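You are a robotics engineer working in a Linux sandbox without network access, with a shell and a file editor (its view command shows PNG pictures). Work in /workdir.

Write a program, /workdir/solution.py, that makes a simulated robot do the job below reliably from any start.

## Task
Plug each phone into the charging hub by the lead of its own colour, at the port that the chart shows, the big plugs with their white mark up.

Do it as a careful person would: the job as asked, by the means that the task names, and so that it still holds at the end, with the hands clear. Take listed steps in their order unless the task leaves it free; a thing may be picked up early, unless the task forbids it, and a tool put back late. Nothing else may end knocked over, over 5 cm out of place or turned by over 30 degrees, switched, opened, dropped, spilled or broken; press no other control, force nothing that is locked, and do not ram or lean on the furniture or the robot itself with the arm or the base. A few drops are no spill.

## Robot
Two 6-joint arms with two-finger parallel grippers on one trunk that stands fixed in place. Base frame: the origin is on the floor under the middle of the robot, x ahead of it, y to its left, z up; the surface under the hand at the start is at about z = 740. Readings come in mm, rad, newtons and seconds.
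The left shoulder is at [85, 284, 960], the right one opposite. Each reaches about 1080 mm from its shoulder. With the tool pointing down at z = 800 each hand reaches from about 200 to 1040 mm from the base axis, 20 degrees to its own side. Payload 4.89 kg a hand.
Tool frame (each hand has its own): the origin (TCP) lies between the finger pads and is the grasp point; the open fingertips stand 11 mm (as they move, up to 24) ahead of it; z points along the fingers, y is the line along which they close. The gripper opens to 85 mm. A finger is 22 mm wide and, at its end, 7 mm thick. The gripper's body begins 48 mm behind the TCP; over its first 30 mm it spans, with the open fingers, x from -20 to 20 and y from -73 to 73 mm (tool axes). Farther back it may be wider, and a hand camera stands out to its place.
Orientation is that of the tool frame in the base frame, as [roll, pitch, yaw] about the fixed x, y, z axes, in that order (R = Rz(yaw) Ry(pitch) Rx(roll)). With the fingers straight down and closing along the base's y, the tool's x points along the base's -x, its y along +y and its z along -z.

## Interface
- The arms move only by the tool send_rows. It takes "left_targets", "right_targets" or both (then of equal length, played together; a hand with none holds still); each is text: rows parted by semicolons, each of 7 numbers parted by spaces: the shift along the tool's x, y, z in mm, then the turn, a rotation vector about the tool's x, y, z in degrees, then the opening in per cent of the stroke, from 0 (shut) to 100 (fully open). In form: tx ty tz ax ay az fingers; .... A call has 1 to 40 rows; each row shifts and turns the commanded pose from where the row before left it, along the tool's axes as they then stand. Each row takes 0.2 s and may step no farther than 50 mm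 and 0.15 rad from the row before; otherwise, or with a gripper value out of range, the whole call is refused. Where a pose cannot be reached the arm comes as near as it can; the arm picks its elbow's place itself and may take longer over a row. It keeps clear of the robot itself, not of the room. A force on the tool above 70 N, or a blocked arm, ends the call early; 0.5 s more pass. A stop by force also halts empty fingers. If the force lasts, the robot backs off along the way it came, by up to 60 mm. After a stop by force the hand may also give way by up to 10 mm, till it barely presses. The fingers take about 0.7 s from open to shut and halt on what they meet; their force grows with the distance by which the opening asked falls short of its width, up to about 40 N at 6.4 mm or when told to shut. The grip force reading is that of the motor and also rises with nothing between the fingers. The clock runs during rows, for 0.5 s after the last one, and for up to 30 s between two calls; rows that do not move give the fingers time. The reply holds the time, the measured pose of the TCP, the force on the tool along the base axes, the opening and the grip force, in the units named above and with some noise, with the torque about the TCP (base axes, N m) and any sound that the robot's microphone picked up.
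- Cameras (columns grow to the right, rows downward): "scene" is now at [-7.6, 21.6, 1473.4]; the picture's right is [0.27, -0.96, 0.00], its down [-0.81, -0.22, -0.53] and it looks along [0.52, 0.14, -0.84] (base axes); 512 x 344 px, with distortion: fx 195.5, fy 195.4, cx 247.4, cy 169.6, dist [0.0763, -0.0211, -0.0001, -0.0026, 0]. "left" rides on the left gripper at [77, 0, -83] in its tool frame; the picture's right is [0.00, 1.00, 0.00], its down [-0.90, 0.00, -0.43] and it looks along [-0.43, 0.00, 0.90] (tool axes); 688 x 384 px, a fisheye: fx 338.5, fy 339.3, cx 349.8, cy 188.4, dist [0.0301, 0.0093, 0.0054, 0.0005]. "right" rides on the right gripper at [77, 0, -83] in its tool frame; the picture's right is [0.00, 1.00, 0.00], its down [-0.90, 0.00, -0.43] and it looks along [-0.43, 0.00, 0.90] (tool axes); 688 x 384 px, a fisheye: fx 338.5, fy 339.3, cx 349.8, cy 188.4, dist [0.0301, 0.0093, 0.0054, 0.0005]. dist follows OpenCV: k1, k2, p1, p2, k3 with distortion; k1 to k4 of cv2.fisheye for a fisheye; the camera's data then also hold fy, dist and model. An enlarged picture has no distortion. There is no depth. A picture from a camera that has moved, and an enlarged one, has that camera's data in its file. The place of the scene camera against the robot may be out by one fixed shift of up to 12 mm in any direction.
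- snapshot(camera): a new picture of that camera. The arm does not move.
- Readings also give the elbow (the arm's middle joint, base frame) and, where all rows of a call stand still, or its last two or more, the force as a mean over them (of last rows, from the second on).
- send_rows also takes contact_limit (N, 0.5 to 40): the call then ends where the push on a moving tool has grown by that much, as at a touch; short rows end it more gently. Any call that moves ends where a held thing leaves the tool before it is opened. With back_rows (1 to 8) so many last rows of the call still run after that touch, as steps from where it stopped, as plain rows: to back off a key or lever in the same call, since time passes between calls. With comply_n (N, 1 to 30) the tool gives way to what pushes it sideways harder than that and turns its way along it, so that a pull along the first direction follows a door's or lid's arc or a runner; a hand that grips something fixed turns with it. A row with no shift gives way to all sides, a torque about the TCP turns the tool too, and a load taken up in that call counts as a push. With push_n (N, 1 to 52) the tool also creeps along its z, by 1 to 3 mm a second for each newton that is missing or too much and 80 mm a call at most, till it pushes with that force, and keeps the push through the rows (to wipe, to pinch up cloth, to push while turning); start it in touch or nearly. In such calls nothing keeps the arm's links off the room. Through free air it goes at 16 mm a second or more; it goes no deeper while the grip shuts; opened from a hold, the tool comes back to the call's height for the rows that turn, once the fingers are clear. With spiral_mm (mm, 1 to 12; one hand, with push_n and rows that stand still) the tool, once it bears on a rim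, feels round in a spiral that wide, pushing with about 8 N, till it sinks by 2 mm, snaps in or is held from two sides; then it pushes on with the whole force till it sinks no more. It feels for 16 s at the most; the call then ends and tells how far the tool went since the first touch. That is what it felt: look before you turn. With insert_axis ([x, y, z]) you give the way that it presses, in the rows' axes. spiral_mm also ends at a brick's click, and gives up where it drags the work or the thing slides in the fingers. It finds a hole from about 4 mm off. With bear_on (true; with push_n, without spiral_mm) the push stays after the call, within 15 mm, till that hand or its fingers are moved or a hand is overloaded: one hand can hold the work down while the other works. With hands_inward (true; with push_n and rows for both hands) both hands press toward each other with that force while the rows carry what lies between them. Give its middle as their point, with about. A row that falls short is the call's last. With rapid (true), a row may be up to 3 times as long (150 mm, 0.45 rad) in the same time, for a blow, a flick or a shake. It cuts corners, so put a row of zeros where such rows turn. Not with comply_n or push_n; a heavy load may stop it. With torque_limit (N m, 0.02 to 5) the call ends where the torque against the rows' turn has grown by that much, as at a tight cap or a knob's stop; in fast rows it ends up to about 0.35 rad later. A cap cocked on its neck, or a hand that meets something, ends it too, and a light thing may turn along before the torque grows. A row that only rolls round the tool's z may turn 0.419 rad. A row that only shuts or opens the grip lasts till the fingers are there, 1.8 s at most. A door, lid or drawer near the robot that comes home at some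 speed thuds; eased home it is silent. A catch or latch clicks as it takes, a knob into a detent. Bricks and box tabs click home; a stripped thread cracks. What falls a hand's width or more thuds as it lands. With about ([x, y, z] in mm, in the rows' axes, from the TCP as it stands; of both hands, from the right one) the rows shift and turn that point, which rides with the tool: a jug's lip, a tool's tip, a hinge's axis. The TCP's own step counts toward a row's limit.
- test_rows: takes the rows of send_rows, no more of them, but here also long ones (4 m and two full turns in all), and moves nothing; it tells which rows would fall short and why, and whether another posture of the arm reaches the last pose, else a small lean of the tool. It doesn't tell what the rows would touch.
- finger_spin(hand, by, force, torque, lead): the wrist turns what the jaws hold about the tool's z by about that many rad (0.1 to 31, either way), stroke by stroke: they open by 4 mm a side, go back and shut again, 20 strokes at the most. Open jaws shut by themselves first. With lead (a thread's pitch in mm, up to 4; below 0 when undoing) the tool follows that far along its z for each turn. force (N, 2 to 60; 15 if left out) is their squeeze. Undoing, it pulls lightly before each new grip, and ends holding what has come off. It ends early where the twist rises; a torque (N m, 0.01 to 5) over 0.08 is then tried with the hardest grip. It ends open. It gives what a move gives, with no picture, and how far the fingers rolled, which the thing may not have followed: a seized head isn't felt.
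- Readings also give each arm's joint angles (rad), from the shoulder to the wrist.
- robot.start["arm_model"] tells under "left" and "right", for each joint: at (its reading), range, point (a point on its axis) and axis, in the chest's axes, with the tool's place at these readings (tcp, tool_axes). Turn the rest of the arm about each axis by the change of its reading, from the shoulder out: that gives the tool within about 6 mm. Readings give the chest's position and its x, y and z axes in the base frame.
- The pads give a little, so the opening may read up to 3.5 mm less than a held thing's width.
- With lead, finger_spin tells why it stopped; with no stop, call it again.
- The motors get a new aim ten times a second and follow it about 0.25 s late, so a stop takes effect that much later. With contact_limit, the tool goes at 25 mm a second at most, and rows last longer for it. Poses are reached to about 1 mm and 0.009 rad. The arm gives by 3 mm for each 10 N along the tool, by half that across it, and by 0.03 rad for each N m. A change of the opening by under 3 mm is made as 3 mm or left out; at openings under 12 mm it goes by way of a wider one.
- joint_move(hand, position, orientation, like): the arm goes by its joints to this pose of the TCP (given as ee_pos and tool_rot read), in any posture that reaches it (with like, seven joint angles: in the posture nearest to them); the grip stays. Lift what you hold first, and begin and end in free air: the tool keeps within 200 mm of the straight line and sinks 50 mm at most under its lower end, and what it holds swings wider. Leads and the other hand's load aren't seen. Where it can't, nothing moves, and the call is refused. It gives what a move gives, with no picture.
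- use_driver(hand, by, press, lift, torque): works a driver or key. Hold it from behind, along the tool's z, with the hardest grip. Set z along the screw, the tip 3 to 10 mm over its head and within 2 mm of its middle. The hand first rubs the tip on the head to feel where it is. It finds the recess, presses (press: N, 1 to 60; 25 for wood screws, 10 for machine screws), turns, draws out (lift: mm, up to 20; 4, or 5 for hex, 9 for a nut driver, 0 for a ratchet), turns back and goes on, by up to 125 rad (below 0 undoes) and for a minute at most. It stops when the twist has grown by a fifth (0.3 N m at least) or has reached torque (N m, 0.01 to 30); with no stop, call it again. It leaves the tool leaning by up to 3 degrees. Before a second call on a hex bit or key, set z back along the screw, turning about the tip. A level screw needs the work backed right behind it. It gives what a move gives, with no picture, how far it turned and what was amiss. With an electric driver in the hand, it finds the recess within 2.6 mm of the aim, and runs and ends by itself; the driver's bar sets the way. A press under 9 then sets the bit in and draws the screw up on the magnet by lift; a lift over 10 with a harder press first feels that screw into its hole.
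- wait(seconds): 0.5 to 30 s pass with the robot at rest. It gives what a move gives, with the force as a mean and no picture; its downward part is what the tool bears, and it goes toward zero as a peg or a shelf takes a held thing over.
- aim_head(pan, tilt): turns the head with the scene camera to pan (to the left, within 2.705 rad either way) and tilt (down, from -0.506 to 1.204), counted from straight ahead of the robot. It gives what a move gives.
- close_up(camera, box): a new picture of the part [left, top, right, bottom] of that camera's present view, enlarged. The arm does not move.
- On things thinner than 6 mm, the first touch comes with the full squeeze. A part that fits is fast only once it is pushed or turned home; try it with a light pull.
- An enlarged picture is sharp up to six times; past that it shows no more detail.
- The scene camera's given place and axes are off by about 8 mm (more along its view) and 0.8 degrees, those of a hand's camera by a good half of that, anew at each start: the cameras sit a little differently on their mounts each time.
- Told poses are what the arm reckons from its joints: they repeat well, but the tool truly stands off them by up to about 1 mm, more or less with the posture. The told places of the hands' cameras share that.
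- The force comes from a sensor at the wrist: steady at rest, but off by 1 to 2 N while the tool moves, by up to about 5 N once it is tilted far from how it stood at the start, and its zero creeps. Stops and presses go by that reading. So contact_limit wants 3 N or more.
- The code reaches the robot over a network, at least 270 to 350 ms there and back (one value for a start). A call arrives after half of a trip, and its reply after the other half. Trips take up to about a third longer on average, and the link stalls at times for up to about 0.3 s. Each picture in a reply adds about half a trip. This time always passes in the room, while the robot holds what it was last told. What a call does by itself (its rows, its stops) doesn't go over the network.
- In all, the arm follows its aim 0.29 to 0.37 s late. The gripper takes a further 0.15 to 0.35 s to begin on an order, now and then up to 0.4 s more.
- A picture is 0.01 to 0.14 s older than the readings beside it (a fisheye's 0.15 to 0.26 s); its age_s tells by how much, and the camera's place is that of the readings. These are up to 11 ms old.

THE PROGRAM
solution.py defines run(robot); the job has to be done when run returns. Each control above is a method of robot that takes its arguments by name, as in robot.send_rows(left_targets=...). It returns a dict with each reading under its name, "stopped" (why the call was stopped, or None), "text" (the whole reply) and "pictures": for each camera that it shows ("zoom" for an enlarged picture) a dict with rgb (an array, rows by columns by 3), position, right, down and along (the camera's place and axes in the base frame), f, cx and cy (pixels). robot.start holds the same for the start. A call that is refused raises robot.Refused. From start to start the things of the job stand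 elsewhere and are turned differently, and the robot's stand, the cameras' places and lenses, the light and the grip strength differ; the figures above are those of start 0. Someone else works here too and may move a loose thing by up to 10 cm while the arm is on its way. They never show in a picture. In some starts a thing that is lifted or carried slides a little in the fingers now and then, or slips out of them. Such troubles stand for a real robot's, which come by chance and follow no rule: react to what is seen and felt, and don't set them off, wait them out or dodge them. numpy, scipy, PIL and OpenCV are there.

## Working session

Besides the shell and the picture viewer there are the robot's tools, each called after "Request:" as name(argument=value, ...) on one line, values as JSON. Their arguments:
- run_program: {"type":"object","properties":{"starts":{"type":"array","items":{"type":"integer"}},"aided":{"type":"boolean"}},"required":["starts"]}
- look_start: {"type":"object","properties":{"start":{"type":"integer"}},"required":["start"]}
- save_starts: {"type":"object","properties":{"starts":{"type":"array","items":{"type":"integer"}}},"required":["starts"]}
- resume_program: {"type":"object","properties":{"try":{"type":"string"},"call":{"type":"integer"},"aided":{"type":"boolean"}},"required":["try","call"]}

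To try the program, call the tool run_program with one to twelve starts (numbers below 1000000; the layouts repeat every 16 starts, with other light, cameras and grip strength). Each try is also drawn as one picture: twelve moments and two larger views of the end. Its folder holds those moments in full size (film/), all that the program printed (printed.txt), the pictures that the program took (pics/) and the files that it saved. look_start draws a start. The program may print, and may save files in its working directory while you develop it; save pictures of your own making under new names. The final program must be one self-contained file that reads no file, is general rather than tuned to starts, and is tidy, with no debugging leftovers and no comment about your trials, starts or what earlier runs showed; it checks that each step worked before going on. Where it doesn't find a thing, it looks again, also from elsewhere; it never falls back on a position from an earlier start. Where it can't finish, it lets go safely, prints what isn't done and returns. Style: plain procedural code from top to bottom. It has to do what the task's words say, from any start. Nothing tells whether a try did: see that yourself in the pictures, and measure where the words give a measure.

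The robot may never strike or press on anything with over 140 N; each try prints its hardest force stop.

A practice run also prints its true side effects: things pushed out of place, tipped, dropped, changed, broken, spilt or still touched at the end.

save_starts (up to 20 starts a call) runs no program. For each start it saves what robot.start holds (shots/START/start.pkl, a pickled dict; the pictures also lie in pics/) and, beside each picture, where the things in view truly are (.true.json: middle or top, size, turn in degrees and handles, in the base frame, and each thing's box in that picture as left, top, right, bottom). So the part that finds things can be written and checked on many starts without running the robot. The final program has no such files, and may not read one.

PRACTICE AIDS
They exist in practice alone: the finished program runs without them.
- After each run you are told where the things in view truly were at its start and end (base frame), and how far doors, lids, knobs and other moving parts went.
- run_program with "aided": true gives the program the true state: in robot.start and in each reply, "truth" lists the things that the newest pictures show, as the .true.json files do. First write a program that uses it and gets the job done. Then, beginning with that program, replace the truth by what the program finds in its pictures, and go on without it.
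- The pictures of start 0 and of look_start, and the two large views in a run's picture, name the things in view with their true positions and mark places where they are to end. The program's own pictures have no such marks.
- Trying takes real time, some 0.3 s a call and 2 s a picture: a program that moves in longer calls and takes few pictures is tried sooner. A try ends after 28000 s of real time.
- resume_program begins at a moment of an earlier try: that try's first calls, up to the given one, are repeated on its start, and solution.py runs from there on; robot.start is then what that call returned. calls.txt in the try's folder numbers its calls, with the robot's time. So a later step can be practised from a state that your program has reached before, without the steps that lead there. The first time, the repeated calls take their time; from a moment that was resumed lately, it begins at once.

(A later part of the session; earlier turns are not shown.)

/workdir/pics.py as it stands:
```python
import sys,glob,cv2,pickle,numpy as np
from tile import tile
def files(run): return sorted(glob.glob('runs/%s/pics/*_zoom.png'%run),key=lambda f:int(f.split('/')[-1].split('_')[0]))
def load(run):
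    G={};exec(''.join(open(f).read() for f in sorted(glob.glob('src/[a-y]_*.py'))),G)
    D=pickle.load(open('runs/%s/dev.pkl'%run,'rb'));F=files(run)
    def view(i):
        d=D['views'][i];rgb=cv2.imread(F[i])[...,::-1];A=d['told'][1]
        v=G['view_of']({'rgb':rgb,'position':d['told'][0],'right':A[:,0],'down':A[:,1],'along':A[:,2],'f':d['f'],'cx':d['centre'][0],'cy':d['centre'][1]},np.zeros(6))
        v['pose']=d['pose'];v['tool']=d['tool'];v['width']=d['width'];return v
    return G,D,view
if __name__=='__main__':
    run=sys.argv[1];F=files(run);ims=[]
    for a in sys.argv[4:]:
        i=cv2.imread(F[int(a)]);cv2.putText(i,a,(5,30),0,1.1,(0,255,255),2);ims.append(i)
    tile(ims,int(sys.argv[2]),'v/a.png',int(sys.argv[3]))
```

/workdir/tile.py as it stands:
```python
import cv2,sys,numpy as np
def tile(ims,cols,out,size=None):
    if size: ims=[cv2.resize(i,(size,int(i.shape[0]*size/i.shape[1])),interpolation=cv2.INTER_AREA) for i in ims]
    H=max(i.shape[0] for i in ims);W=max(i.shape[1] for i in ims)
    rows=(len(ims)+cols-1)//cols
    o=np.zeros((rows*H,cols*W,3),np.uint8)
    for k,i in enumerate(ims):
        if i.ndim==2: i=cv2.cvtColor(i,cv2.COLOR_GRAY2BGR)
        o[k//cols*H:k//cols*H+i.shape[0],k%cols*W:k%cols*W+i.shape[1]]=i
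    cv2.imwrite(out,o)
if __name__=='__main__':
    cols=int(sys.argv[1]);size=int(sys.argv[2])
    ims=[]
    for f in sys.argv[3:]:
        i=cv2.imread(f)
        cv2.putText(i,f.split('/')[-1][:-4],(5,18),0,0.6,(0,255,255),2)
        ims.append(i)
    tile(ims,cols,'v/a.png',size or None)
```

Request:
run_program(starts=[4096,4097,4098,4099,4101,4103,4104,4106,4107,4108,4109,4110])

```text
start 4096: the program ran to its end; ended at 1096 s after 456 calls; force stops 0; side effects: none; picture: runs/043_start4096/film.png
truly, at the start (base frame, mm): red lead middle [412.0, 190.0, 744.0]; big red plug middle [515.0, 245.0, 745.0], turned -83.0 degrees; small red plug middle [528.0, 160.0, 745.0], turned -84.0 degrees; yellow lead middle [488.0, -110.0, 742.0]; big yellow plug middle [607.0, -95.0, 744.0], turned -105.0 degrees; small yellow plug middle [583.0, -182.0, 744.0], turned -105.0 degrees; blue lead middle [418.0, 316.0, 742.0]; big blue plug middle [494.0, 409.0, 744.0], turned -61.0 degrees; small blue plug middle [537.0, 330.0, 744.0], turned -61.0 degrees; orange lead middle [467.0, 189.0, 743.0]; big orange plug middle [584.0, 163.0, 744.0], turned -126.0 degrees; small orange plug middle [530.0, 89.0, 744.0], turned -123.0 degrees; purple lead middle [355.0, -21.0, 742.0]; big purple plug middle [442.0, 60.0, 744.0], turned -69.0 degrees; small purple plug middle [474.0, -24.0, 744.0], turned -69.0 degrees
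truly, at the end (base frame, mm): red lead middle [534.0, 243.0, 771.0]; big red plug middle [617.0, 136.0, 773.0], turned -91.0 degrees; small red plug middle [617.0, 340.0, 772.0], turned -89.0 degrees; yellow lead middle [535.0, 149.0, 757.0]; big yellow plug middle [617.0, 64.0, 772.0], turned -90.0 degrees; small yellow plug middle [617.0, 250.0, 772.0], turned -89.0 degrees; blue lead middle [519.0, 66.0, 758.0]; big blue plug middle [617.0, 172.0, 772.0], turned -90.0 degrees; small blue plug middle [617.0, -50.0, 772.0], turned -90.0 degrees; orange lead middle [523.0, -15.0, 755.0]; big orange plug middle [617.0, 100.0, 772.0], turned -90.0 degrees; small orange plug middle [617.0, -140.0, 772.0], turned -91.0 degrees; purple lead middle [526.0, -100.0, 755.0]; big purple plug middle [617.0, 28.0, 772.0], turned -89.0 degrees; small purple plug middle [617.0, -230.0, 772.0], turned -91.0 degrees; boxed phone middle [485.0, -567.0, 748.0], turned 0.0 degrees
Chart: red 2, orange 3, yellow 4, blue 1, purple 5
All ten plugs are in.

start 4097: the program ran to its end; ended at 1030 s after 439 calls; force stops 0; side effects: none; picture: runs/043_start4097/film.png
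truly, at the start (base frame, mm): red lead middle [406.0, 54.0, 742.0]; big red plug middle [523.0, 75.0, 744.0], turned -102.0 degrees; small red plug middle [505.0, -13.0, 744.0], turned -102.0 degrees; yellow lead middle [342.0, -385.0, 742.0]; big yellow plug middle [453.0, -340.0, 744.0], turned -90.0 degrees; small yellow plug middle [453.0, -430.0, 744.0], turned -90.0 degrees; blue lead middle [325.0, 180.0, 742.0]; big blue plug middle [428.0, 240.0, 744.0], turned -82.0 degrees; small blue plug middle [440.0, 151.0, 744.0], turned -82.0 degrees; orange lead middle [382.0, -59.0, 742.0]; big orange plug middle [501.0, -59.0, 744.0], turned -112.0 degrees; small orange plug middle [467.0, -142.0, 744.0], turned -112.0 degrees; purple lead middle [394.0, -239.0, 742.0]; big purple plug middle [508.0, -201.0, 744.0], turned -94.0 degrees; small purple plug middle [501.0, -291.0, 744.0], turned -94.0 degrees
truly, at the end (base frame, mm): red lead middle [475.0, 82.0, 769.0]; big red plug middle [567.0, -14.0, 772.0], turned -90.0 degrees; small red plug middle [567.0, 190.0, 772.0], turned -90.0 degrees; yellow lead middle [485.0, -1.0, 758.0]; big yellow plug middle [567.0, -85.0, 772.0], turned -90.0 degrees; small yellow plug middle [567.0, 100.0, 772.0], turned -89.0 degrees; blue lead middle [469.0, -87.0, 757.0]; big blue plug middle [567.0, 22.0, 772.0], turned -90.0 degrees; small blue plug middle [567.0, -200.0, 772.0], turned -90.0 degrees; orange lead middle [473.0, -170.0, 753.0]; big orange plug middle [567.0, -50.0, 772.0], turned -90.0 degrees; small orange plug middle [567.0, -290.0, 772.0], turned -90.0 degrees; purple lead middle [476.0, -250.0, 757.0]; big purple plug middle [567.0, -122.0, 772.0], turned -90.0 degrees; small purple plug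 middle [567.0, -380.0, 772.0], turned -91.0 degrees; boxed phone middle [435.0, -717.0, 748.0], turned 0.0 degrees
Chart: red 2, orange 3, yellow 4, blue 1, purple 5
All ten plugs are in.

start 4098: the program ran to its end; ended at 1037 s after 424 calls; force stops 0; side effects: none; picture: runs/043_start4098/film.png
truly, at the start (base frame, mm): red lead middle [428.0, 98.0, 742.0]; big red plug middle [545.0, 124.0, 744.0], turned -99.0 degrees; small red plug middle [530.0, 36.0, 744.0], turned -99.0 degrees; yellow lead middle [409.0, -285.0, 743.0]; big yellow plug middle [525.0, -311.0, 745.0], turned -124.0 degrees; small yellow plug middle [474.0, -385.0, 744.0], turned -124.0 degrees; blue lead middle [382.0, 290.0, 742.0]; big blue plug middle [499.0, 264.0, 744.0], turned -125.0 degrees; small blue plug middle [447.0, 190.0, 744.0], turned -125.0 degrees; orange lead middle [382.0, -113.0, 742.0]; big orange plug middle [444.0, -11.0, 744.0], turned -53.0 degrees; small orange plug middle [498.0, -83.0, 744.0], turned -53.0 degrees; purple lead middle [420.0, -258.0, 744.0]; big purple plug middle [506.0, -177.0, 744.0], turned -70.0 degrees; small purple plug middle [541.0, -261.0, 744.0], turned -69.0 degrees; cable packet middle [585.0, -672.0, 750.0], turned -2.0 degrees
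truly, at the end (base frame, mm): red lead middle [475.0, 137.0, 770.0]; big red plug middle [567.0, 36.0, 772.0], turned -90.0 degrees; small red plug middle [567.0, 240.0, 772.0], turned -90.0 degrees; yellow lead middle [474.0, 50.0, 772.0]; big yellow plug middle [567.0, -36.0, 772.0], turned -90.0 degrees; small yellow plug middle [567.0, 150.0, 772.0], turned -90.0 degrees; blue lead middle [469.0, -39.0, 754.0]; big blue plug middle [567.0, 72.0, 772.0], turned -90.0 degrees; small blue plug middle [567.0, -150.0, 772.0], turned -91.0 degrees; orange lead middle [473.0, -120.0, 754.0]; big orange plug middle [567.0, 0.0, 772.0], turned -90.0 degrees; small orange plug middle [567.0, -239.0, 772.0], turned -91.0 degrees; purple lead middle [476.0, -199.0, 759.0]; big purple plug middle [567.0, -72.0, 772.0], turned -89.0 degrees; small purple plug middle [567.0, -330.0, 772.0], turned -90.0 degrees; boxed phone middle [435.0, -667.0, 748.0], turned 0.0 degrees
Chart: red 2, orange 3, yellow 4, blue 1, purple 5
All ten plugs are in.

start 4099: the program ran to its end; ended at 1922 s after 864 calls; force stops 0; side effects: none; picture: runs/043_start4099/film.png
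truly, at the start (base frame, mm): red lead middle [293.0, 137.0, 742.0]; big red plug middle [407.0, 172.0, 744.0], turned -95.0 degrees; small red plug middle [399.0, 82.0, 744.0], turned -95.0 degrees; yellow lead middle [293.0, -168.0, 744.0]; big yellow plug middle [411.0, -144.0, 744.0], turned -100.0 degrees; small yellow plug middle [394.0, -232.0, 744.0], turned -101.0 degrees; blue lead middle [383.0, 250.0, 742.0]; big blue plug middle [494.0, 295.0, 744.0], turned -90.0 degrees; small blue plug middle [493.0, 205.0, 744.0], turned -90.0 degrees; orange lead middle [345.0, 38.0, 742.0]; big orange plug middle [467.0, 61.0, 744.0], turned -107.0 degrees; small orange plug middle [440.0, -25.0, 744.0], turned -107.0 degrees; purple lead middle [354.0, -131.0, 742.0]; big purple plug middle [467.0, -91.0, 744.0], turned -93.0 degrees; small purple plug middle [462.0, -181.0, 744.0], turned -93.0 degrees
truly, at the end (base frame, mm): red lead middle [349.0, 17.0, 749.0]; big red plug middle [517.0, 86.0, 772.0], turned -90.0 degrees; small red plug middle [311.0, -145.0, 749.0], turned -145.0 degrees; yellow lead middle [438.0, 101.0, 755.0]; big yellow plug middle [517.0, 14.0, 772.0], turned -91.0 degrees; small yellow plug middle [517.0, 200.0, 772.0], turned -88.0 degrees; blue lead middle [419.0, 12.0, 755.0]; big blue plug middle [517.0, 122.0, 772.0], turned -90.0 degrees; small blue plug middle [517.0, -100.0, 772.0], turned -91.0 degrees; orange lead middle [422.0, -76.0, 755.0]; big orange plug middle [517.0, 50.0, 772.0], turned -88.0 degrees; small orange plug middle [517.0, -190.0, 772.0], turned -90.0 degrees; purple lead middle [426.0, -151.0, 757.0]; big purple plug middle [517.0, -22.0, 772.0], turned -90.0 degrees; small purple plug middle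 [517.0, -280.0, 772.0], turned -90.0 degrees; boxed phone middle [385.0, -617.0, 748.0], turned 0.0 degrees
Chart: red 2, orange 3, yellow 4, blue 1, purple 5
Not plugged in: small red

start 4101: the program ran to its end; ended at 990 s after 423 calls; force stops 0; side effects: none; picture: runs/043_start4101/film.png
truly, at the start (base frame, mm): red lead middle [315.0, 139.0, 742.0]; big red plug middle [421.0, 193.0, 744.0], turned -85.0 degrees; small red plug middle [429.0, 103.0, 744.0], turned -85.0 degrees; yellow lead middle [300.0, -300.0, 742.0]; big yellow plug middle [416.0, -270.0, 744.0], turned -98.0 degrees; small yellow plug middle [403.0, -360.0, 744.0], turned -98.0 degrees; blue lead middle [317.0, 269.0, 742.0]; big blue plug middle [424.0, 322.0, 744.0], turned -86.0 degrees; small blue plug middle [430.0, 232.0, 744.0], turned -86.0 degrees; orange lead middle [336.0, 36.0, 742.0]; big orange plug middle [454.0, 66.0, 744.0], turned -97.0 degrees; small orange plug middle [437.0, -23.0, 744.0], turned -95.0 degrees; purple lead middle [264.0, -37.0, 743.0]; big purple plug middle [377.0, -2.0, 745.0], turned -97.0 degrees; small purple plug middle [372.0, -94.0, 744.0], turned -96.0 degrees; cable packet middle [535.0, -622.0, 750.0], turned -2.0 degrees
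truly, at the end (base frame, mm): red lead middle [427.0, 185.0, 770.0]; big red plug middle [517.0, 86.0, 772.0], turned -90.0 degrees; small red plug middle [517.0, 290.0, 772.0], turned -89.0 degrees; yellow lead middle [438.0, 98.0, 759.0]; big yellow plug middle [517.0, 14.0, 772.0], turned -90.0 degrees; small yellow plug middle [517.0, 199.0, 772.0], turned -88.0 degrees; blue lead middle [419.0, 13.0, 757.0]; big blue plug middle [517.0, 122.0, 772.0], turned -90.0 degrees; small blue plug middle [517.0, -100.0, 772.0], turned -90.0 degrees; orange lead middle [423.0, -73.0, 754.0]; big orange plug middle [517.0, 50.0, 772.0], turned -90.0 degrees; small orange plug middle [517.0, -190.0, 772.0], turned -91.0 degrees; purple lead middle [425.0, -150.0, 758.0]; big purple plug middle [517.0, -22.0, 772.0], turned -90.0 degrees; small purple plug middle [517.0, -280.0, 772.0], turned -90.0 degrees; boxed phone middle [385.0, -617.0, 748.0], turned 0.0 degrees
Chart: red 2, orange 3, yellow 4, blue 1, purple 5
All ten plugs are in.

start 4103: the program ran to its end; ended at 955 s after 418 calls; force stops 0; side effects: none; picture: runs/043_start4103/film.png
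truly, at the start (base frame, mm): red lead middle [354.0, 238.0, 742.0]; big red plug middle [472.0, 216.0, 744.0], turned -123.0 degrees; small red plug middle [423.0, 140.0, 744.0], turned -123.0 degrees; yellow lead middle [284.0, -120.0, 739.0]; big yellow plug middle [393.0, -70.0, 744.0], turned -88.0 degrees; small yellow plug middle [395.0, -164.0, 745.0], turned -88.0 degrees; blue lead middle [414.0, 294.0, 742.0]; big blue plug middle [497.0, 324.0, 744.0], turned -66.0 degrees; small blue plug middle [534.0, 242.0, 744.0], turned -66.0 degrees; orange lead middle [379.0, 91.0, 742.0]; big orange plug middle [502.0, 108.0, 744.0], turned -110.0 degrees; small orange plug middle [472.0, 23.0, 744.0], turned -110.0 degrees; purple lead middle [430.0, -178.0, 742.0]; big purple plug middle [529.0, -111.0, 744.0], turned -78.0 degrees; small purple plug middle [547.0, -199.0, 744.0], turned -78.0 degrees
truly, at the end (base frame, mm): red lead middle [480.0, 246.0, 771.0]; big red plug middle [567.0, 136.0, 772.0], turned -90.0 degrees; small red plug middle [567.0, 340.0, 772.0], turned -90.0 degrees; yellow lead middle [477.0, 155.0, 771.0]; big yellow plug middle [567.0, 64.0, 772.0], turned -90.0 degrees; small yellow plug middle [567.0, 250.0, 772.0], turned -90.0 degrees; blue lead middle [475.0, 81.0, 756.0]; big blue plug middle [567.0, 172.0, 772.0], turned -90.0 degrees; small blue plug middle [567.0, -49.0, 772.0], turned -91.0 degrees; orange lead middle [472.0, -24.0, 755.0]; big orange plug middle [567.0, 100.0, 772.0], turned -90.0 degrees; small orange plug middle [567.0, -140.0, 772.0], turned -90.0 degrees; purple lead middle [476.0, -100.0, 755.0]; big purple plug middle [567.0, 28.0, 772.0], turned -90.0 degrees; small purple plug middle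 [567.0, -230.0, 772.0], turned -90.0 degrees; boxed phone middle [435.0, -567.0, 748.0], turned 0.0 degrees
Chart: red 2, orange 3, yellow 4, blue 1, purple 5
All ten plugs are in.

start 4104: the program ran to its end; ended at 1014 s after 438 calls; force stops 0; side effects: none; picture: runs/043_start4104/film.png
truly, at the start (base frame, mm): red lead middle [301.0, 54.0, 745.0]; big red plug middle [411.0, 106.0, 744.0], turned -87.0 degrees; small red plug middle [412.0, 15.0, 745.0], turned -84.0 degrees; yellow lead middle [358.0, -292.0, 742.0]; big yellow plug middle [466.0, -240.0, 744.0], turned -86.0 degrees; small yellow plug middle [472.0, -330.0, 744.0], turned -86.0 degrees; blue lead middle [375.0, 307.0, 742.0]; big blue plug middle [493.0, 326.0, 744.0], turned -103.0 degrees; small blue plug middle [472.0, 238.0, 744.0], turned -103.0 degrees; orange lead middle [371.0, -20.0, 744.0]; big orange plug middle [480.0, 27.0, 744.0], turned -90.0 degrees; small orange plug middle [483.0, -63.0, 744.0], turned -90.0 degrees; purple lead middle [365.0, -41.0, 742.0]; big purple plug middle [498.0, -22.0, 744.0], turned -95.0 degrees; small purple plug middle [448.0, -104.0, 744.0], turned -100.0 degrees
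truly, at the end (base frame, mm): red lead middle [429.0, 186.0, 770.0]; big red plug middle [517.0, 86.0, 772.0], turned -90.0 degrees; small red plug middle [517.0, 290.0, 772.0], turned -90.0 degrees; yellow lead middle [436.0, 102.0, 758.0]; big yellow plug middle [517.0, 14.0, 772.0], turned -90.0 degrees; small yellow plug middle [517.0, 200.0, 772.0], turned -89.0 degrees; blue lead middle [419.0, 12.0, 757.0]; big blue plug middle [517.0, 122.0, 772.0], turned -90.0 degrees; small blue plug middle [517.0, -100.0, 772.0], turned -90.0 degrees; orange lead middle [423.0, -69.0, 754.0]; big orange plug middle [517.0, 50.0, 772.0], turned -89.0 degrees; small orange plug middle [517.0, -190.0, 772.0], turned -91.0 degrees; purple lead middle [425.0, -150.0, 757.0]; big purple plug middle [517.0, -22.0, 772.0], turned -89.0 degrees; small purple plug middle [517.0, -280.0, 772.0], turned -90.0 degrees; boxed phone middle [385.0, -617.0, 748.0], turned 0.0 degrees
Chart: red 2, orange 3, yellow 4, blue 1, purple 5
All ten plugs are in.

start 4106: the program ran to its end; ended at 977 s after 422 calls; force stops 0; side effects: none; picture: runs/043_start4106/film.png
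truly, at the start (base frame, mm): red lead middle [298.0, 113.0, 744.0]; big red plug middle [420.0, 100.0, 745.0], turned -119.0 degrees; small red plug middle [365.0, 12.0, 745.0], turned -121.0 degrees; yellow lead middle [260.0, -218.0, 742.0]; big yellow plug middle [380.0, -213.0, 744.0], turned -110.0 degrees; small yellow plug middle [349.0, -298.0, 744.0], turned -110.0 degrees; blue lead middle [351.0, 182.0, 743.0]; big blue plug middle [411.0, 285.0, 744.0], turned -52.0 degrees; small blue plug middle [466.0, 214.0, 744.0], turned -52.0 degrees; orange lead middle [353.0, 6.0, 742.0]; big orange plug middle [465.0, 47.0, 744.0], turned -92.0 degrees; small orange plug middle [462.0, -43.0, 744.0], turned -92.0 degrees; purple lead middle [282.0, -113.0, 742.0]; big purple plug middle [391.0, -63.0, 744.0], turned -87.0 degrees; small purple plug middle [395.0, -153.0, 744.0], turned -87.0 degrees
truly, at the end (base frame, mm): red lead middle [444.0, 176.0, 762.0]; big red plug middle [517.0, 86.0, 772.0], turned -91.0 degrees; small red plug middle [517.0, 290.0, 772.0], turned -89.0 degrees; yellow lead middle [429.0, 107.0, 763.0]; big yellow plug middle [517.0, 15.0, 772.0], turned -92.0 degrees; small yellow plug middle [517.0, 200.0, 772.0], turned -90.0 degrees; blue lead middle [419.0, 13.0, 755.0]; big blue plug middle [517.0, 122.0, 772.0], turned -90.0 degrees; small blue plug middle [517.0, -100.0, 772.0], turned -90.0 degrees; orange lead middle [422.0, -69.0, 754.0]; big orange plug middle [517.0, 50.0, 772.0], turned -89.0 degrees; small orange plug middle [517.0, -189.0, 772.0], turned -92.0 degrees; purple lead middle [426.0, -150.0, 757.0]; big purple plug middle [517.0, -22.0, 772.0], turned -89.0 degrees; small purple plug middle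 [517.0, -280.0, 772.0], turned -90.0 degrees; boxed phone middle [385.0, -617.0, 748.0], turned 0.0 degrees
Chart: red 2, orange 3, yellow 4, blue 1, purple 5
All ten plugs are in.

start 4107: the program ran to its end; ended at 1178 s after 528 calls; force stops 0; side effects: none; picture: runs/043_start4107/film.png
truly, at the start (base frame, mm): red lead middle [279.0, 133.0, 742.0]; big red plug middle [398.0, 150.0, 744.0], turned -104.0 degrees; small red plug middle [376.0, 63.0, 744.0], turned -104.0 degrees; yellow lead middle [376.0, -228.0, 742.0]; big yellow plug middle [480.0, -169.0, 744.0], turned -83.0 degrees; small yellow plug middle [491.0, -258.0, 744.0], turned -83.0 degrees; blue lead middle [304.0, 315.0, 742.0]; big blue plug middle [392.0, 395.0, 744.0], turned -70.0 degrees; small blue plug middle [423.0, 311.0, 744.0], turned -70.0 degrees; orange lead middle [367.0, -28.0, 742.0]; big orange plug middle [482.0, 4.0, 744.0], turned -96.0 degrees; small orange plug middle [472.0, -85.0, 744.0], turned -96.0 degrees; purple lead middle [292.0, -61.0, 743.0]; big purple plug middle [411.0, -57.0, 744.0], turned -110.0 degrees; small purple plug middle [380.0, -141.0, 744.0], turned -110.0 degrees
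truly, at the end (base frame, mm): red lead middle [426.0, 232.0, 769.0]; big red plug middle [517.0, 136.0, 772.0], turned -90.0 degrees; small red plug middle [517.0, 340.0, 772.0], turned -90.0 degrees; yellow lead middle [425.0, 149.0, 769.0]; big yellow plug middle [517.0, 64.0, 772.0], turned -90.0 degrees; small yellow plug middle [517.0, 250.0, 772.0], turned -89.0 degrees; blue lead middle [419.0, 62.0, 755.0]; big blue plug middle [517.0, 172.0, 772.0], turned -89.0 degrees; small blue plug middle [517.0, -50.0, 772.0], turned -91.0 degrees; orange lead middle [422.0, -20.0, 755.0]; big orange plug middle [517.0, 100.0, 772.0], turned -90.0 degrees; small orange plug middle [517.0, -140.0, 772.0], turned -90.0 degrees; purple lead middle [427.0, -99.0, 756.0]; big purple plug middle [517.0, 28.0, 772.0], turned -89.0 degrees; small purple plug middle [517.0, -230.0, 772.0], turned -90.0 degrees; boxed phone middle [385.0, -567.0, 748.0], turned 0.0 degrees
Chart: red 2, orange 3, yellow 4, blue 1, purple 5
All ten plugs are in.

start 4108: the program ran to its end; ended at 1103 s after 459 calls; force stops 0; side effects: none; picture: runs/043_start4108/film.png
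truly, at the start (base frame, mm): red lead middle [426.0, 220.0, 743.0]; big red plug middle [548.0, 224.0, 744.0], turned -115.0 degrees; small red plug middle [510.0, 143.0, 744.0], turned -115.0 degrees; yellow lead middle [346.0, -105.0, 742.0]; big yellow plug middle [465.0, -97.0, 744.0], turned -108.0 degrees; small yellow plug middle [436.0, -182.0, 744.0], turned -108.0 degrees; blue lead middle [341.0, 221.0, 742.0]; big blue plug middle [440.0, 288.0, 744.0], turned -78.0 degrees; small blue plug middle [458.0, 200.0, 744.0], turned -78.0 degrees; orange lead middle [400.0, 47.0, 742.0]; big orange plug middle [513.0, 83.0, 744.0], turned -95.0 degrees; small orange plug middle [506.0, -7.0, 744.0], turned -95.0 degrees; purple lead middle [401.0, 32.0, 742.0]; big purple plug middle [520.0, 37.0, 744.0], turned -109.0 degrees; small purple plug middle [490.0, -48.0, 744.0], turned -110.0 degrees
truly, at the end (base frame, mm): red lead middle [475.0, 232.0, 771.0]; big red plug middle [567.0, 136.0, 772.0], turned -91.0 degrees; small red plug middle [567.0, 340.0, 772.0], turned -90.0 degrees; yellow lead middle [488.0, 147.0, 757.0]; big yellow plug middle [567.0, 64.0, 772.0], turned -90.0 degrees; small yellow plug middle [567.0, 250.0, 772.0], turned -90.0 degrees; blue lead middle [469.0, 65.0, 757.0]; big blue plug middle [567.0, 172.0, 772.0], turned -90.0 degrees; small blue plug middle [567.0, -50.0, 772.0], turned -90.0 degrees; orange lead middle [472.0, -18.0, 755.0]; big orange plug middle [567.0, 100.0, 772.0], turned -89.0 degrees; small orange plug middle [567.0, -140.0, 772.0], turned -90.0 degrees; purple lead middle [476.0, -103.0, 755.0]; big purple plug middle [567.0, 28.0, 772.0], turned -90.0 degrees; small purple plug middle [567.0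, -230.0, 772.0], turned -90.0 degrees; boxed phone middle [435.0, -567.0, 748.0], turned 0.0 degrees
Chart: red 2, orange 3, yellow 4, blue 1, purple 5
All ten plugs are in.

start 4109: the program ran to its end; ended at 1191 s after 501 calls; force stops 0; side effects: none; picture: runs/043_start4109/film.png
truly, at the start (base frame, mm): red lead middle [284.0, 128.0, 744.0]; big red plug middle [397.0, 167.0, 744.0], turned -93.0 degrees; small red plug middle [392.0, 77.0, 744.0], turned -93.0 degrees; yellow lead middle [361.0, -250.0, 742.0]; big yellow plug middle [480.0, -233.0, 744.0], turned -103.0 degrees; small yellow plug middle [458.0, -320.0, 744.0], turned -104.0 degrees; blue lead middle [323.0, 185.0, 742.0]; big blue plug middle [437.0, 222.0, 744.0], turned -94.0 degrees; small blue plug middle [430.0, 132.0, 744.0], turned -94.0 degrees; orange lead middle [365.0, -13.0, 742.0]; big orange plug middle [468.0, 48.0, 744.0], turned -81.0 degrees; small orange plug middle [481.0, -41.0, 744.0], turned -81.0 degrees; purple lead middle [385.0, -148.0, 742.0]; big purple plug middle [493.0, -98.0, 744.0], turned -86.0 degrees; small purple plug middle [498.0, -188.0, 744.0], turned -87.0 degrees
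truly, at the end (base frame, mm): red lead middle [430.0, 188.0, 768.0]; big red plug middle [517.0, 86.0, 772.0], turned -91.0 degrees; small red plug middle [517.0, 290.0, 772.0], turned -90.0 degrees; yellow lead middle [435.0, 99.0, 757.0]; big yellow plug middle [517.0, 14.0, 772.0], turned -90.0 degrees; small yellow plug middle [517.0, 200.0, 772.0], turned -89.0 degrees; blue lead middle [419.0, 12.0, 757.0]; big blue plug middle [517.0, 122.0, 772.0], turned -90.0 degrees; small blue plug middle [517.0, -100.0, 772.0], turned -91.0 degrees; orange lead middle [423.0, -71.0, 753.0]; big orange plug middle [517.0, 50.0, 772.0], turned -90.0 degrees; small orange plug middle [517.0, -190.0, 772.0], turned -90.0 degrees; purple lead middle [426.0, -153.0, 757.0]; big purple plug middle [517.0, -22.0, 772.0], turned -90.0 degrees; small purple plug middle [517.0, -280.0, 772.0], turned -91.0 degrees; boxed phone middle [385.0, -617.0, 748.0], turned 0.0 degrees
Chart: red 2, orange 3, yellow 4, blue 1, purple 5
All ten plugs are in.

start 4110: the program ran to its end; ended at 1191 s after 520 calls; force stops 0; side effects: none; picture: runs/043_start4110/film.png
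truly, at the start (base frame, mm): red lead middle [317.0, 214.0, 742.0]; big red plug middle [434.0, 187.0, 744.0], turned -125.0 degrees; small red plug middle [382.0, 113.0, 744.0], turned -125.0 degrees; yellow lead middle [371.0, -309.0, 742.0]; big yellow plug middle [488.0, -282.0, 744.0], turned -99.0 degrees; small yellow plug middle [474.0, -371.0, 744.0], turned -99.0 degrees; blue lead middle [319.0, 305.0, 744.0]; big blue plug middle [439.0, 330.0, 744.0], turned -96.0 degrees; small blue plug middle [419.0, 257.0, 744.0], turned -92.0 degrees; orange lead middle [361.0, 59.0, 742.0]; big orange plug middle [484.0, 61.0, 744.0], turned -116.0 degrees; small orange plug middle [445.0, -20.0, 744.0], turned -116.0 degrees; purple lead middle [317.0, -145.0, 742.0]; big purple plug middle [429.0, -102.0, 744.0], turned -91.0 degrees; small purple plug middle [427.0, -192.0, 744.0], turned -91.0 degrees
truly, at the end (base frame, mm): red lead middle [427.0, 188.0, 770.0]; big red plug middle [517.0, 86.0, 772.0], turned -91.0 degrees; small red plug middle [517.0, 290.0, 772.0], turned -89.0 degrees; yellow lead middle [424.0, 105.0, 772.0]; big yellow plug middle [517.0, 14.0, 772.0], turned -90.0 degrees; small yellow plug middle [517.0, 200.0, 772.0], turned -90.0 degrees; blue lead middle [419.0, 12.0, 754.0]; big blue plug middle [517.0, 122.0, 772.0], turned -89.0 degrees; small blue plug middle [517.0, -100.0, 772.0], turned -91.0 degrees; orange lead middle [422.0, -74.0, 755.0]; big orange plug middle [517.0, 50.0, 772.0], turned -89.0 degrees; small orange plug middle [517.0, -190.0, 772.0], turned -91.0 degrees; purple lead middle [426.0, -151.0, 755.0]; big purple plug middle [517.0, -22.0, 772.0], turned -89.0 degrees; small purple plug middle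 [517.0, -280.0, 772.0], turned -90.0 degrees; boxed phone middle [385.0, -617.0, 748.0], turned 0.0 degrees
Chart: red 2, orange 3, yellow 4, blue 1, purple 5
All ten plugs are in.
```

```bash
cd /workdir && md5sum solution.py final_a.py && cat runs/043_start4099/printed.txt && ls runs/043_start4099 && ls runs/043_start4099/pics | grep -c zoom.png && python3 - <<'EOF'
import itertools
L=[l.split() for l in open('runs/043_start4099/calls.txt')]
short={'send_rows':'s','close_up':'C','test_rows':'t','aim_head':'h'}
s='';last=-100
for l in L:
    if not l[0].isdigit(): continue
    if int(l[0])%60==0: s+='\n%s %s '%(l[0],l[1])
    s+=short.get(l[3],'?')
print(s)
EOF
```

```text
5305f2a1ad829fa340549be4d323d9f8  solution.py
5305f2a1ad829fa340549be4d323d9f8  final_a.py
Chart: red 2, orange 3, yellow 4, blue 1, purple 5
Not plugged in: small red
calls.txt
film
film.png
pics
printed.txt
solution.py
274
sshCsCsCsCsCsCsCssCsCsCsCsCsCsCsCssCshCsCCCtsCsCsCCsCtssCss
60 114.1 sssssssCsssssssssCsCCCttsCsCsCCsCtssCssssssCsssssssssCsCCCtt
120 284.6 sCsCsCCsCtssCsssssssssCsssssssssCsCCCtsCsCsCCsCtssCssssssCss
180 432.6 sssssssCsCCCtsCsCsCCsCtssCsssssssssCssssssssCsCCCtsCsCsCCsCt
240 569.1 ssCssssssCssssssssCsCCCtssCsCsCCsCtssCsssssssssCsssssssssCsC
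300 724.7 CCtsCsCsCCsCtssCssssssCssssssssCsCCCsCCCsCCCsCCCtsCsCsCCsCts
360 828.6 sCsssssssssCsssssssssCsCCCtsCsCsCCsCtssCsssssssssssssCCCtsCC
420 977.6 sCtssCsssssssssssssCCCtsCCsCtssCsssssssssssssCCCtsCCsCtssCss
480 1090.3 sssssssssssCCCsCCsCtsCsssssssssCsssssssssCsCsCssCsCsCsCsCsCs
540 1244.9 sCCCtsCCsCtssCsssssssssssssCCCtsCCsCtssCsssssssssssssCCCtsCC
600 1355.1 sCtssCsssssssssssssCCCtsCCsCtssCsssssssssssssCCCsCCsCtsCssss
660 1469.2 sssssCsssssssssCsCsCssCsCsCsCsCsCssCCCtsCCsCtssCssssssssssss
720 1621.7 sCCCtsCCsCtssCsssssssssssssCCCtsCCsCtssCsssssssssssssCCCtsCC
780 1731.2 sCtssCsssssssssssssCCCsCCsCtsCsssssssssCsssssssssCsCsCssCsCs
840 1880.7 CsCsCsCssCCCsCCCsCCCsCCCs
```

View /workdir/runs/043_start4099/film.png

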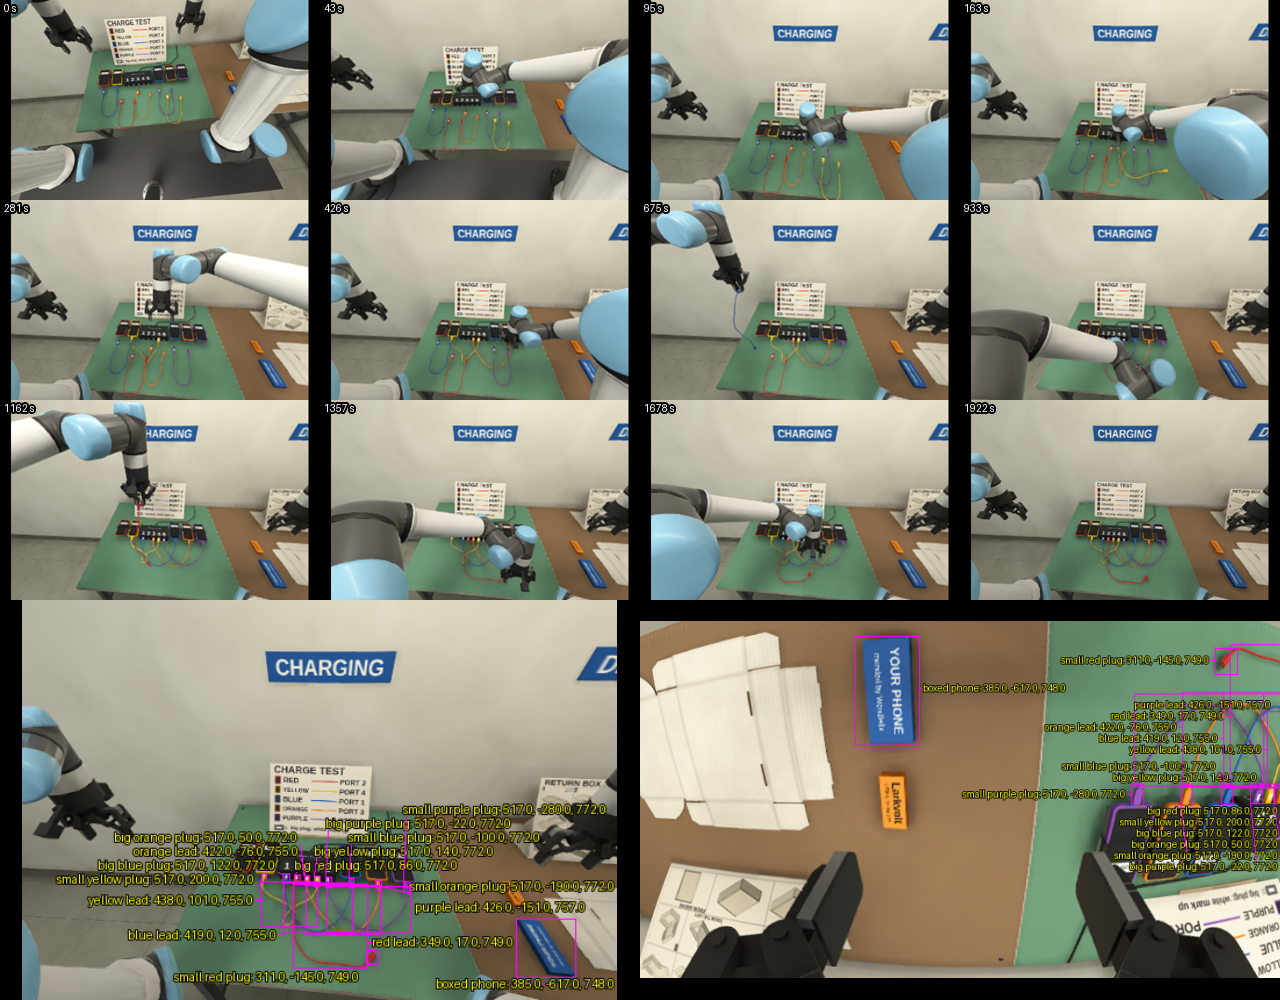

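```bash
cd /workdir && python3 - <<'EOF'
from pics import files
import cv2
from tile import tile
F=files('043_start4099')
ims=[]
for k,f in enumerate(F):
    n=int(f.split('/')[-1].split('_')[0])
    if 380<n<520 :
        print(k,n,end='; ')
sel=[f for f in F if 400<int(f.split('/')[-1].split('_')[0])<500]
for f in sel[:24]:
    i=cv2.imread(f);cv2.putText(i,f.split('/')[-1][:3],(5,40),0,1.5,(0,255,255),3);ims.append(i)
tile(ims,6,'v/a.png',270)
EOF
```

```text
108 382; 109 383; 110 384; 111 386; 112 387; 113 388; 114 390; 115 391; 116 392; 117 395; 118 397; 119 399; 120 400; 121 402; 122 406; 123 418; 124 428; 125 430; 126 431; 127 432; 128 435; 129 437; 130 439; 131 440; 132 442; 133 447; 134 461; 135 462; 136 463; 137 466; 138 467; 139 469; 140 474; 141 488; 142 489; 143 490; 144 493; 145 494; 146 496; 147 500; 148 515; 149 516; 150 517; 
```

View /workdir/v/a.png

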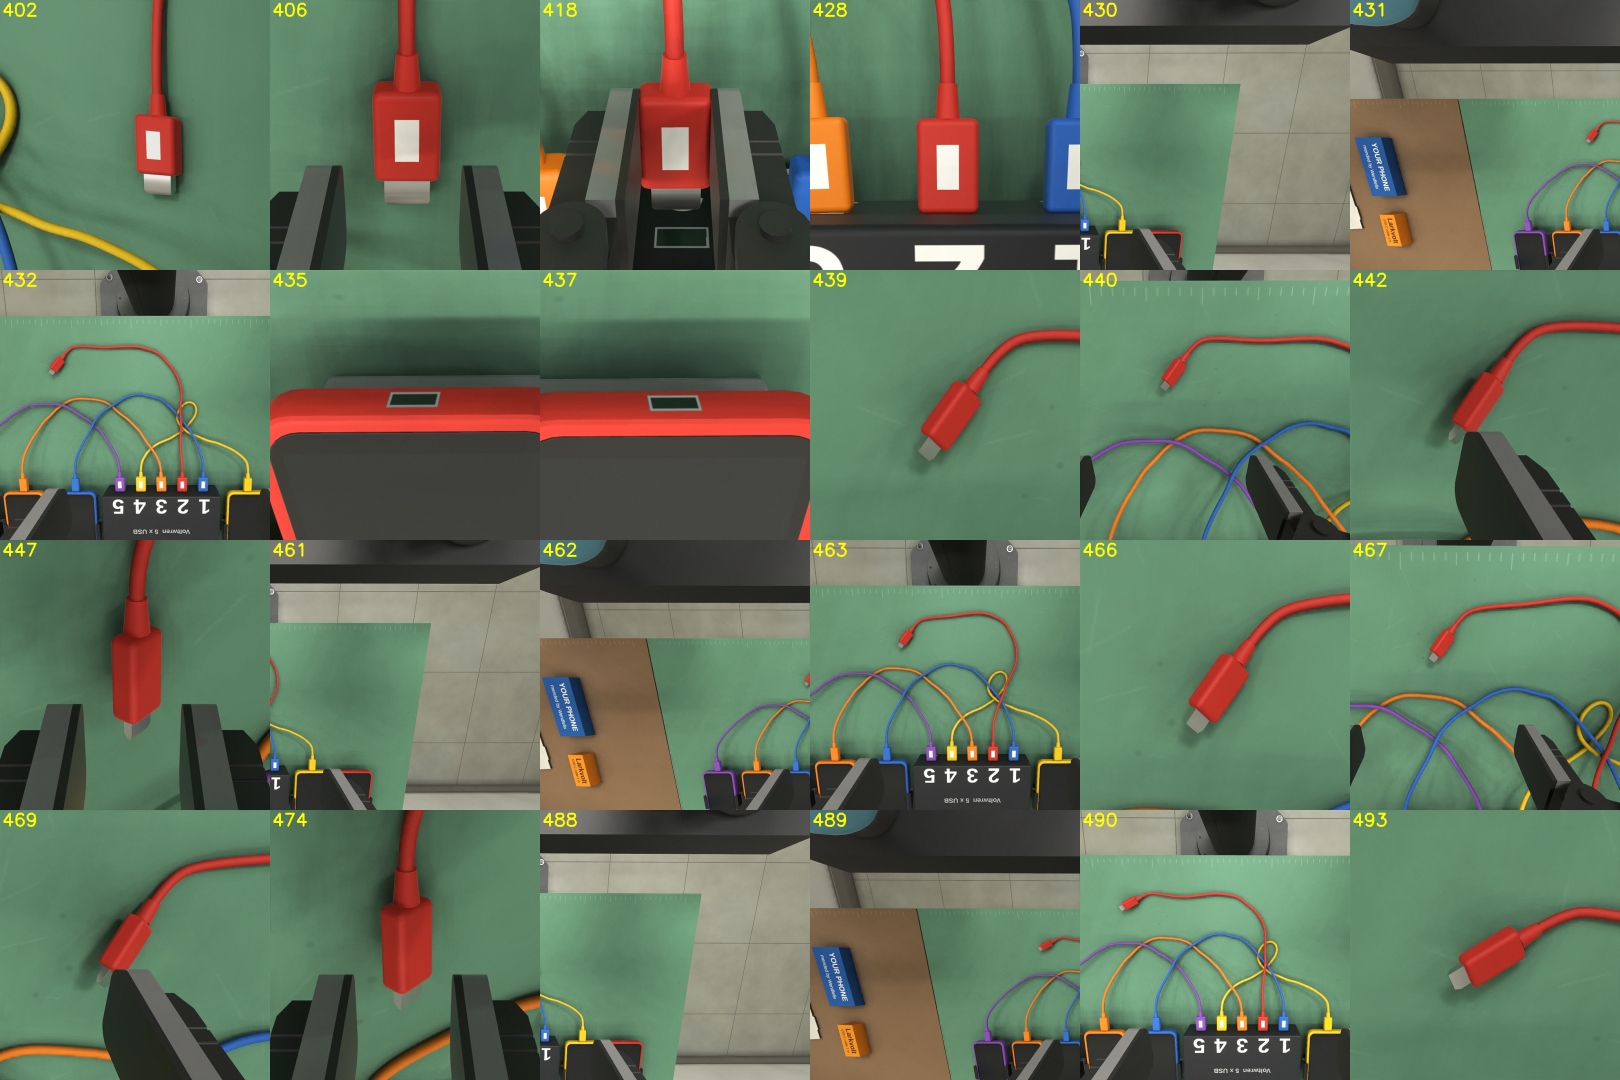

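```bash
cd /workdir && python3 - <<'EOF'
import glob,re,numpy as np,collections
R=collections.defaultdict(list);big=[]
for f in sorted(glob.glob('runs/03[1248]_*/dev.txt')+glob.glob('runs/02[5-9]_*/dev.txt')):
    seated=set()
    for l in open(f):
        m=re.search(r'is_seated \(\w+ \((\w+) (\w+)\)\) -> True',l)
        if m: seated.add(m.groups())
        m=re.search(r'inspect \(\w+ (\w+)\) -> \(small <\[([^\]]*)\] \[([^\]]*)\]>',l)
        if m and (m.group(1),'big') in seated:
            a=[float(x) for x in m.group(3).split()];p=[float(x) for x in m.group(2).split()]
            R[len(seated)//2].append(a[2])
            if abs(a[2])>12: big.append((f.split('/')[1],m.group(1),len(seated),p,a))
for k in sorted(R):print(k,len(R[k]),np.percentile(R[k],[0,10,50,90,100]).round())
for b in big:print(b)
EOF
sed -n 380,392p runs/043_start4099/calls.txt
```

```text
0 25 [-2. -1.  1.  1.  4.]
1 24 [-4. -0.  1.  2.  5.]
2 27 [-2. -0.  1. 15. 36.]
3 25 [-2. -0.  1.  1.  2.]
4 26 [-16.  -2.   1.   2.   3.]
5 4 [ 2.  2.  4. 20. 26.]
('034_start1014', 'blue', 4, [-100.1, -117.2, 16.2], [-52.3, 22.3, 34.3])
('034_start1014', 'blue', 4, [-100.2, -117.1, 16.1], [-52.9, 22.1, 34.8])
('034_start1014', 'blue', 4, [-100.0, -117.2, 15.4], [-53.0, 21.9, 36.1])
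('034_start1014', 'red', 9, [-165.5, -172.0, 6.0], [-50.7, -0.2, -15.7])
('034_start1014', 'blue', 10, [-221.6, -150.1, 9.7], [-91.3, 13.6, 26.2])
380 905.5 s send_rows
381 905.9 s close_up
382 909.4 s send_rows
383 909.9 s close_up
384 910.6 s close_up
385 911.2 s close_up
386 912.7 s test_rows
387 916.3 s send_rows
388 916.7 s close_up
389 919.3 s send_rows
390 919.6 s close_up
391 923.5 s send_rows
392 923.9 s close_up
```

Request:
save_starts(starts=[4099])

```text
shots/4099: start.pkl, pics/000_scene.true.json, pics/000_right.true.json, pics/000_left.true.json
```

```bash
cd /workdir && python3 - <<'EOF'
from pics import files
import cv2
from tile import tile
F=files('043_start4099')
ims=[]
for k in (110,113,116,127,136,143,150):
    i=cv2.imread(F[k]);cv2.putText(i,'4099 #%d'%k,(5,40),0,1.2,(0,255,255),3);ims.append(i)
import re
L=open('runs/038_start211/dev.txt').read().splitlines()
idx=[i for i,l in enumerate(L) if ' survey 9 ' in l][0]
k=int(L[idx-1].split()[-1])
i=cv2.imread(files('038_start211')[k]);cv2.putText(i,'211 #%d'%k,(5,40),0,1.2,(0,255,255),3);ims.append(i)
tile(ims,4,'v/a.png',400)
EOF
```

```text
(no output)
```

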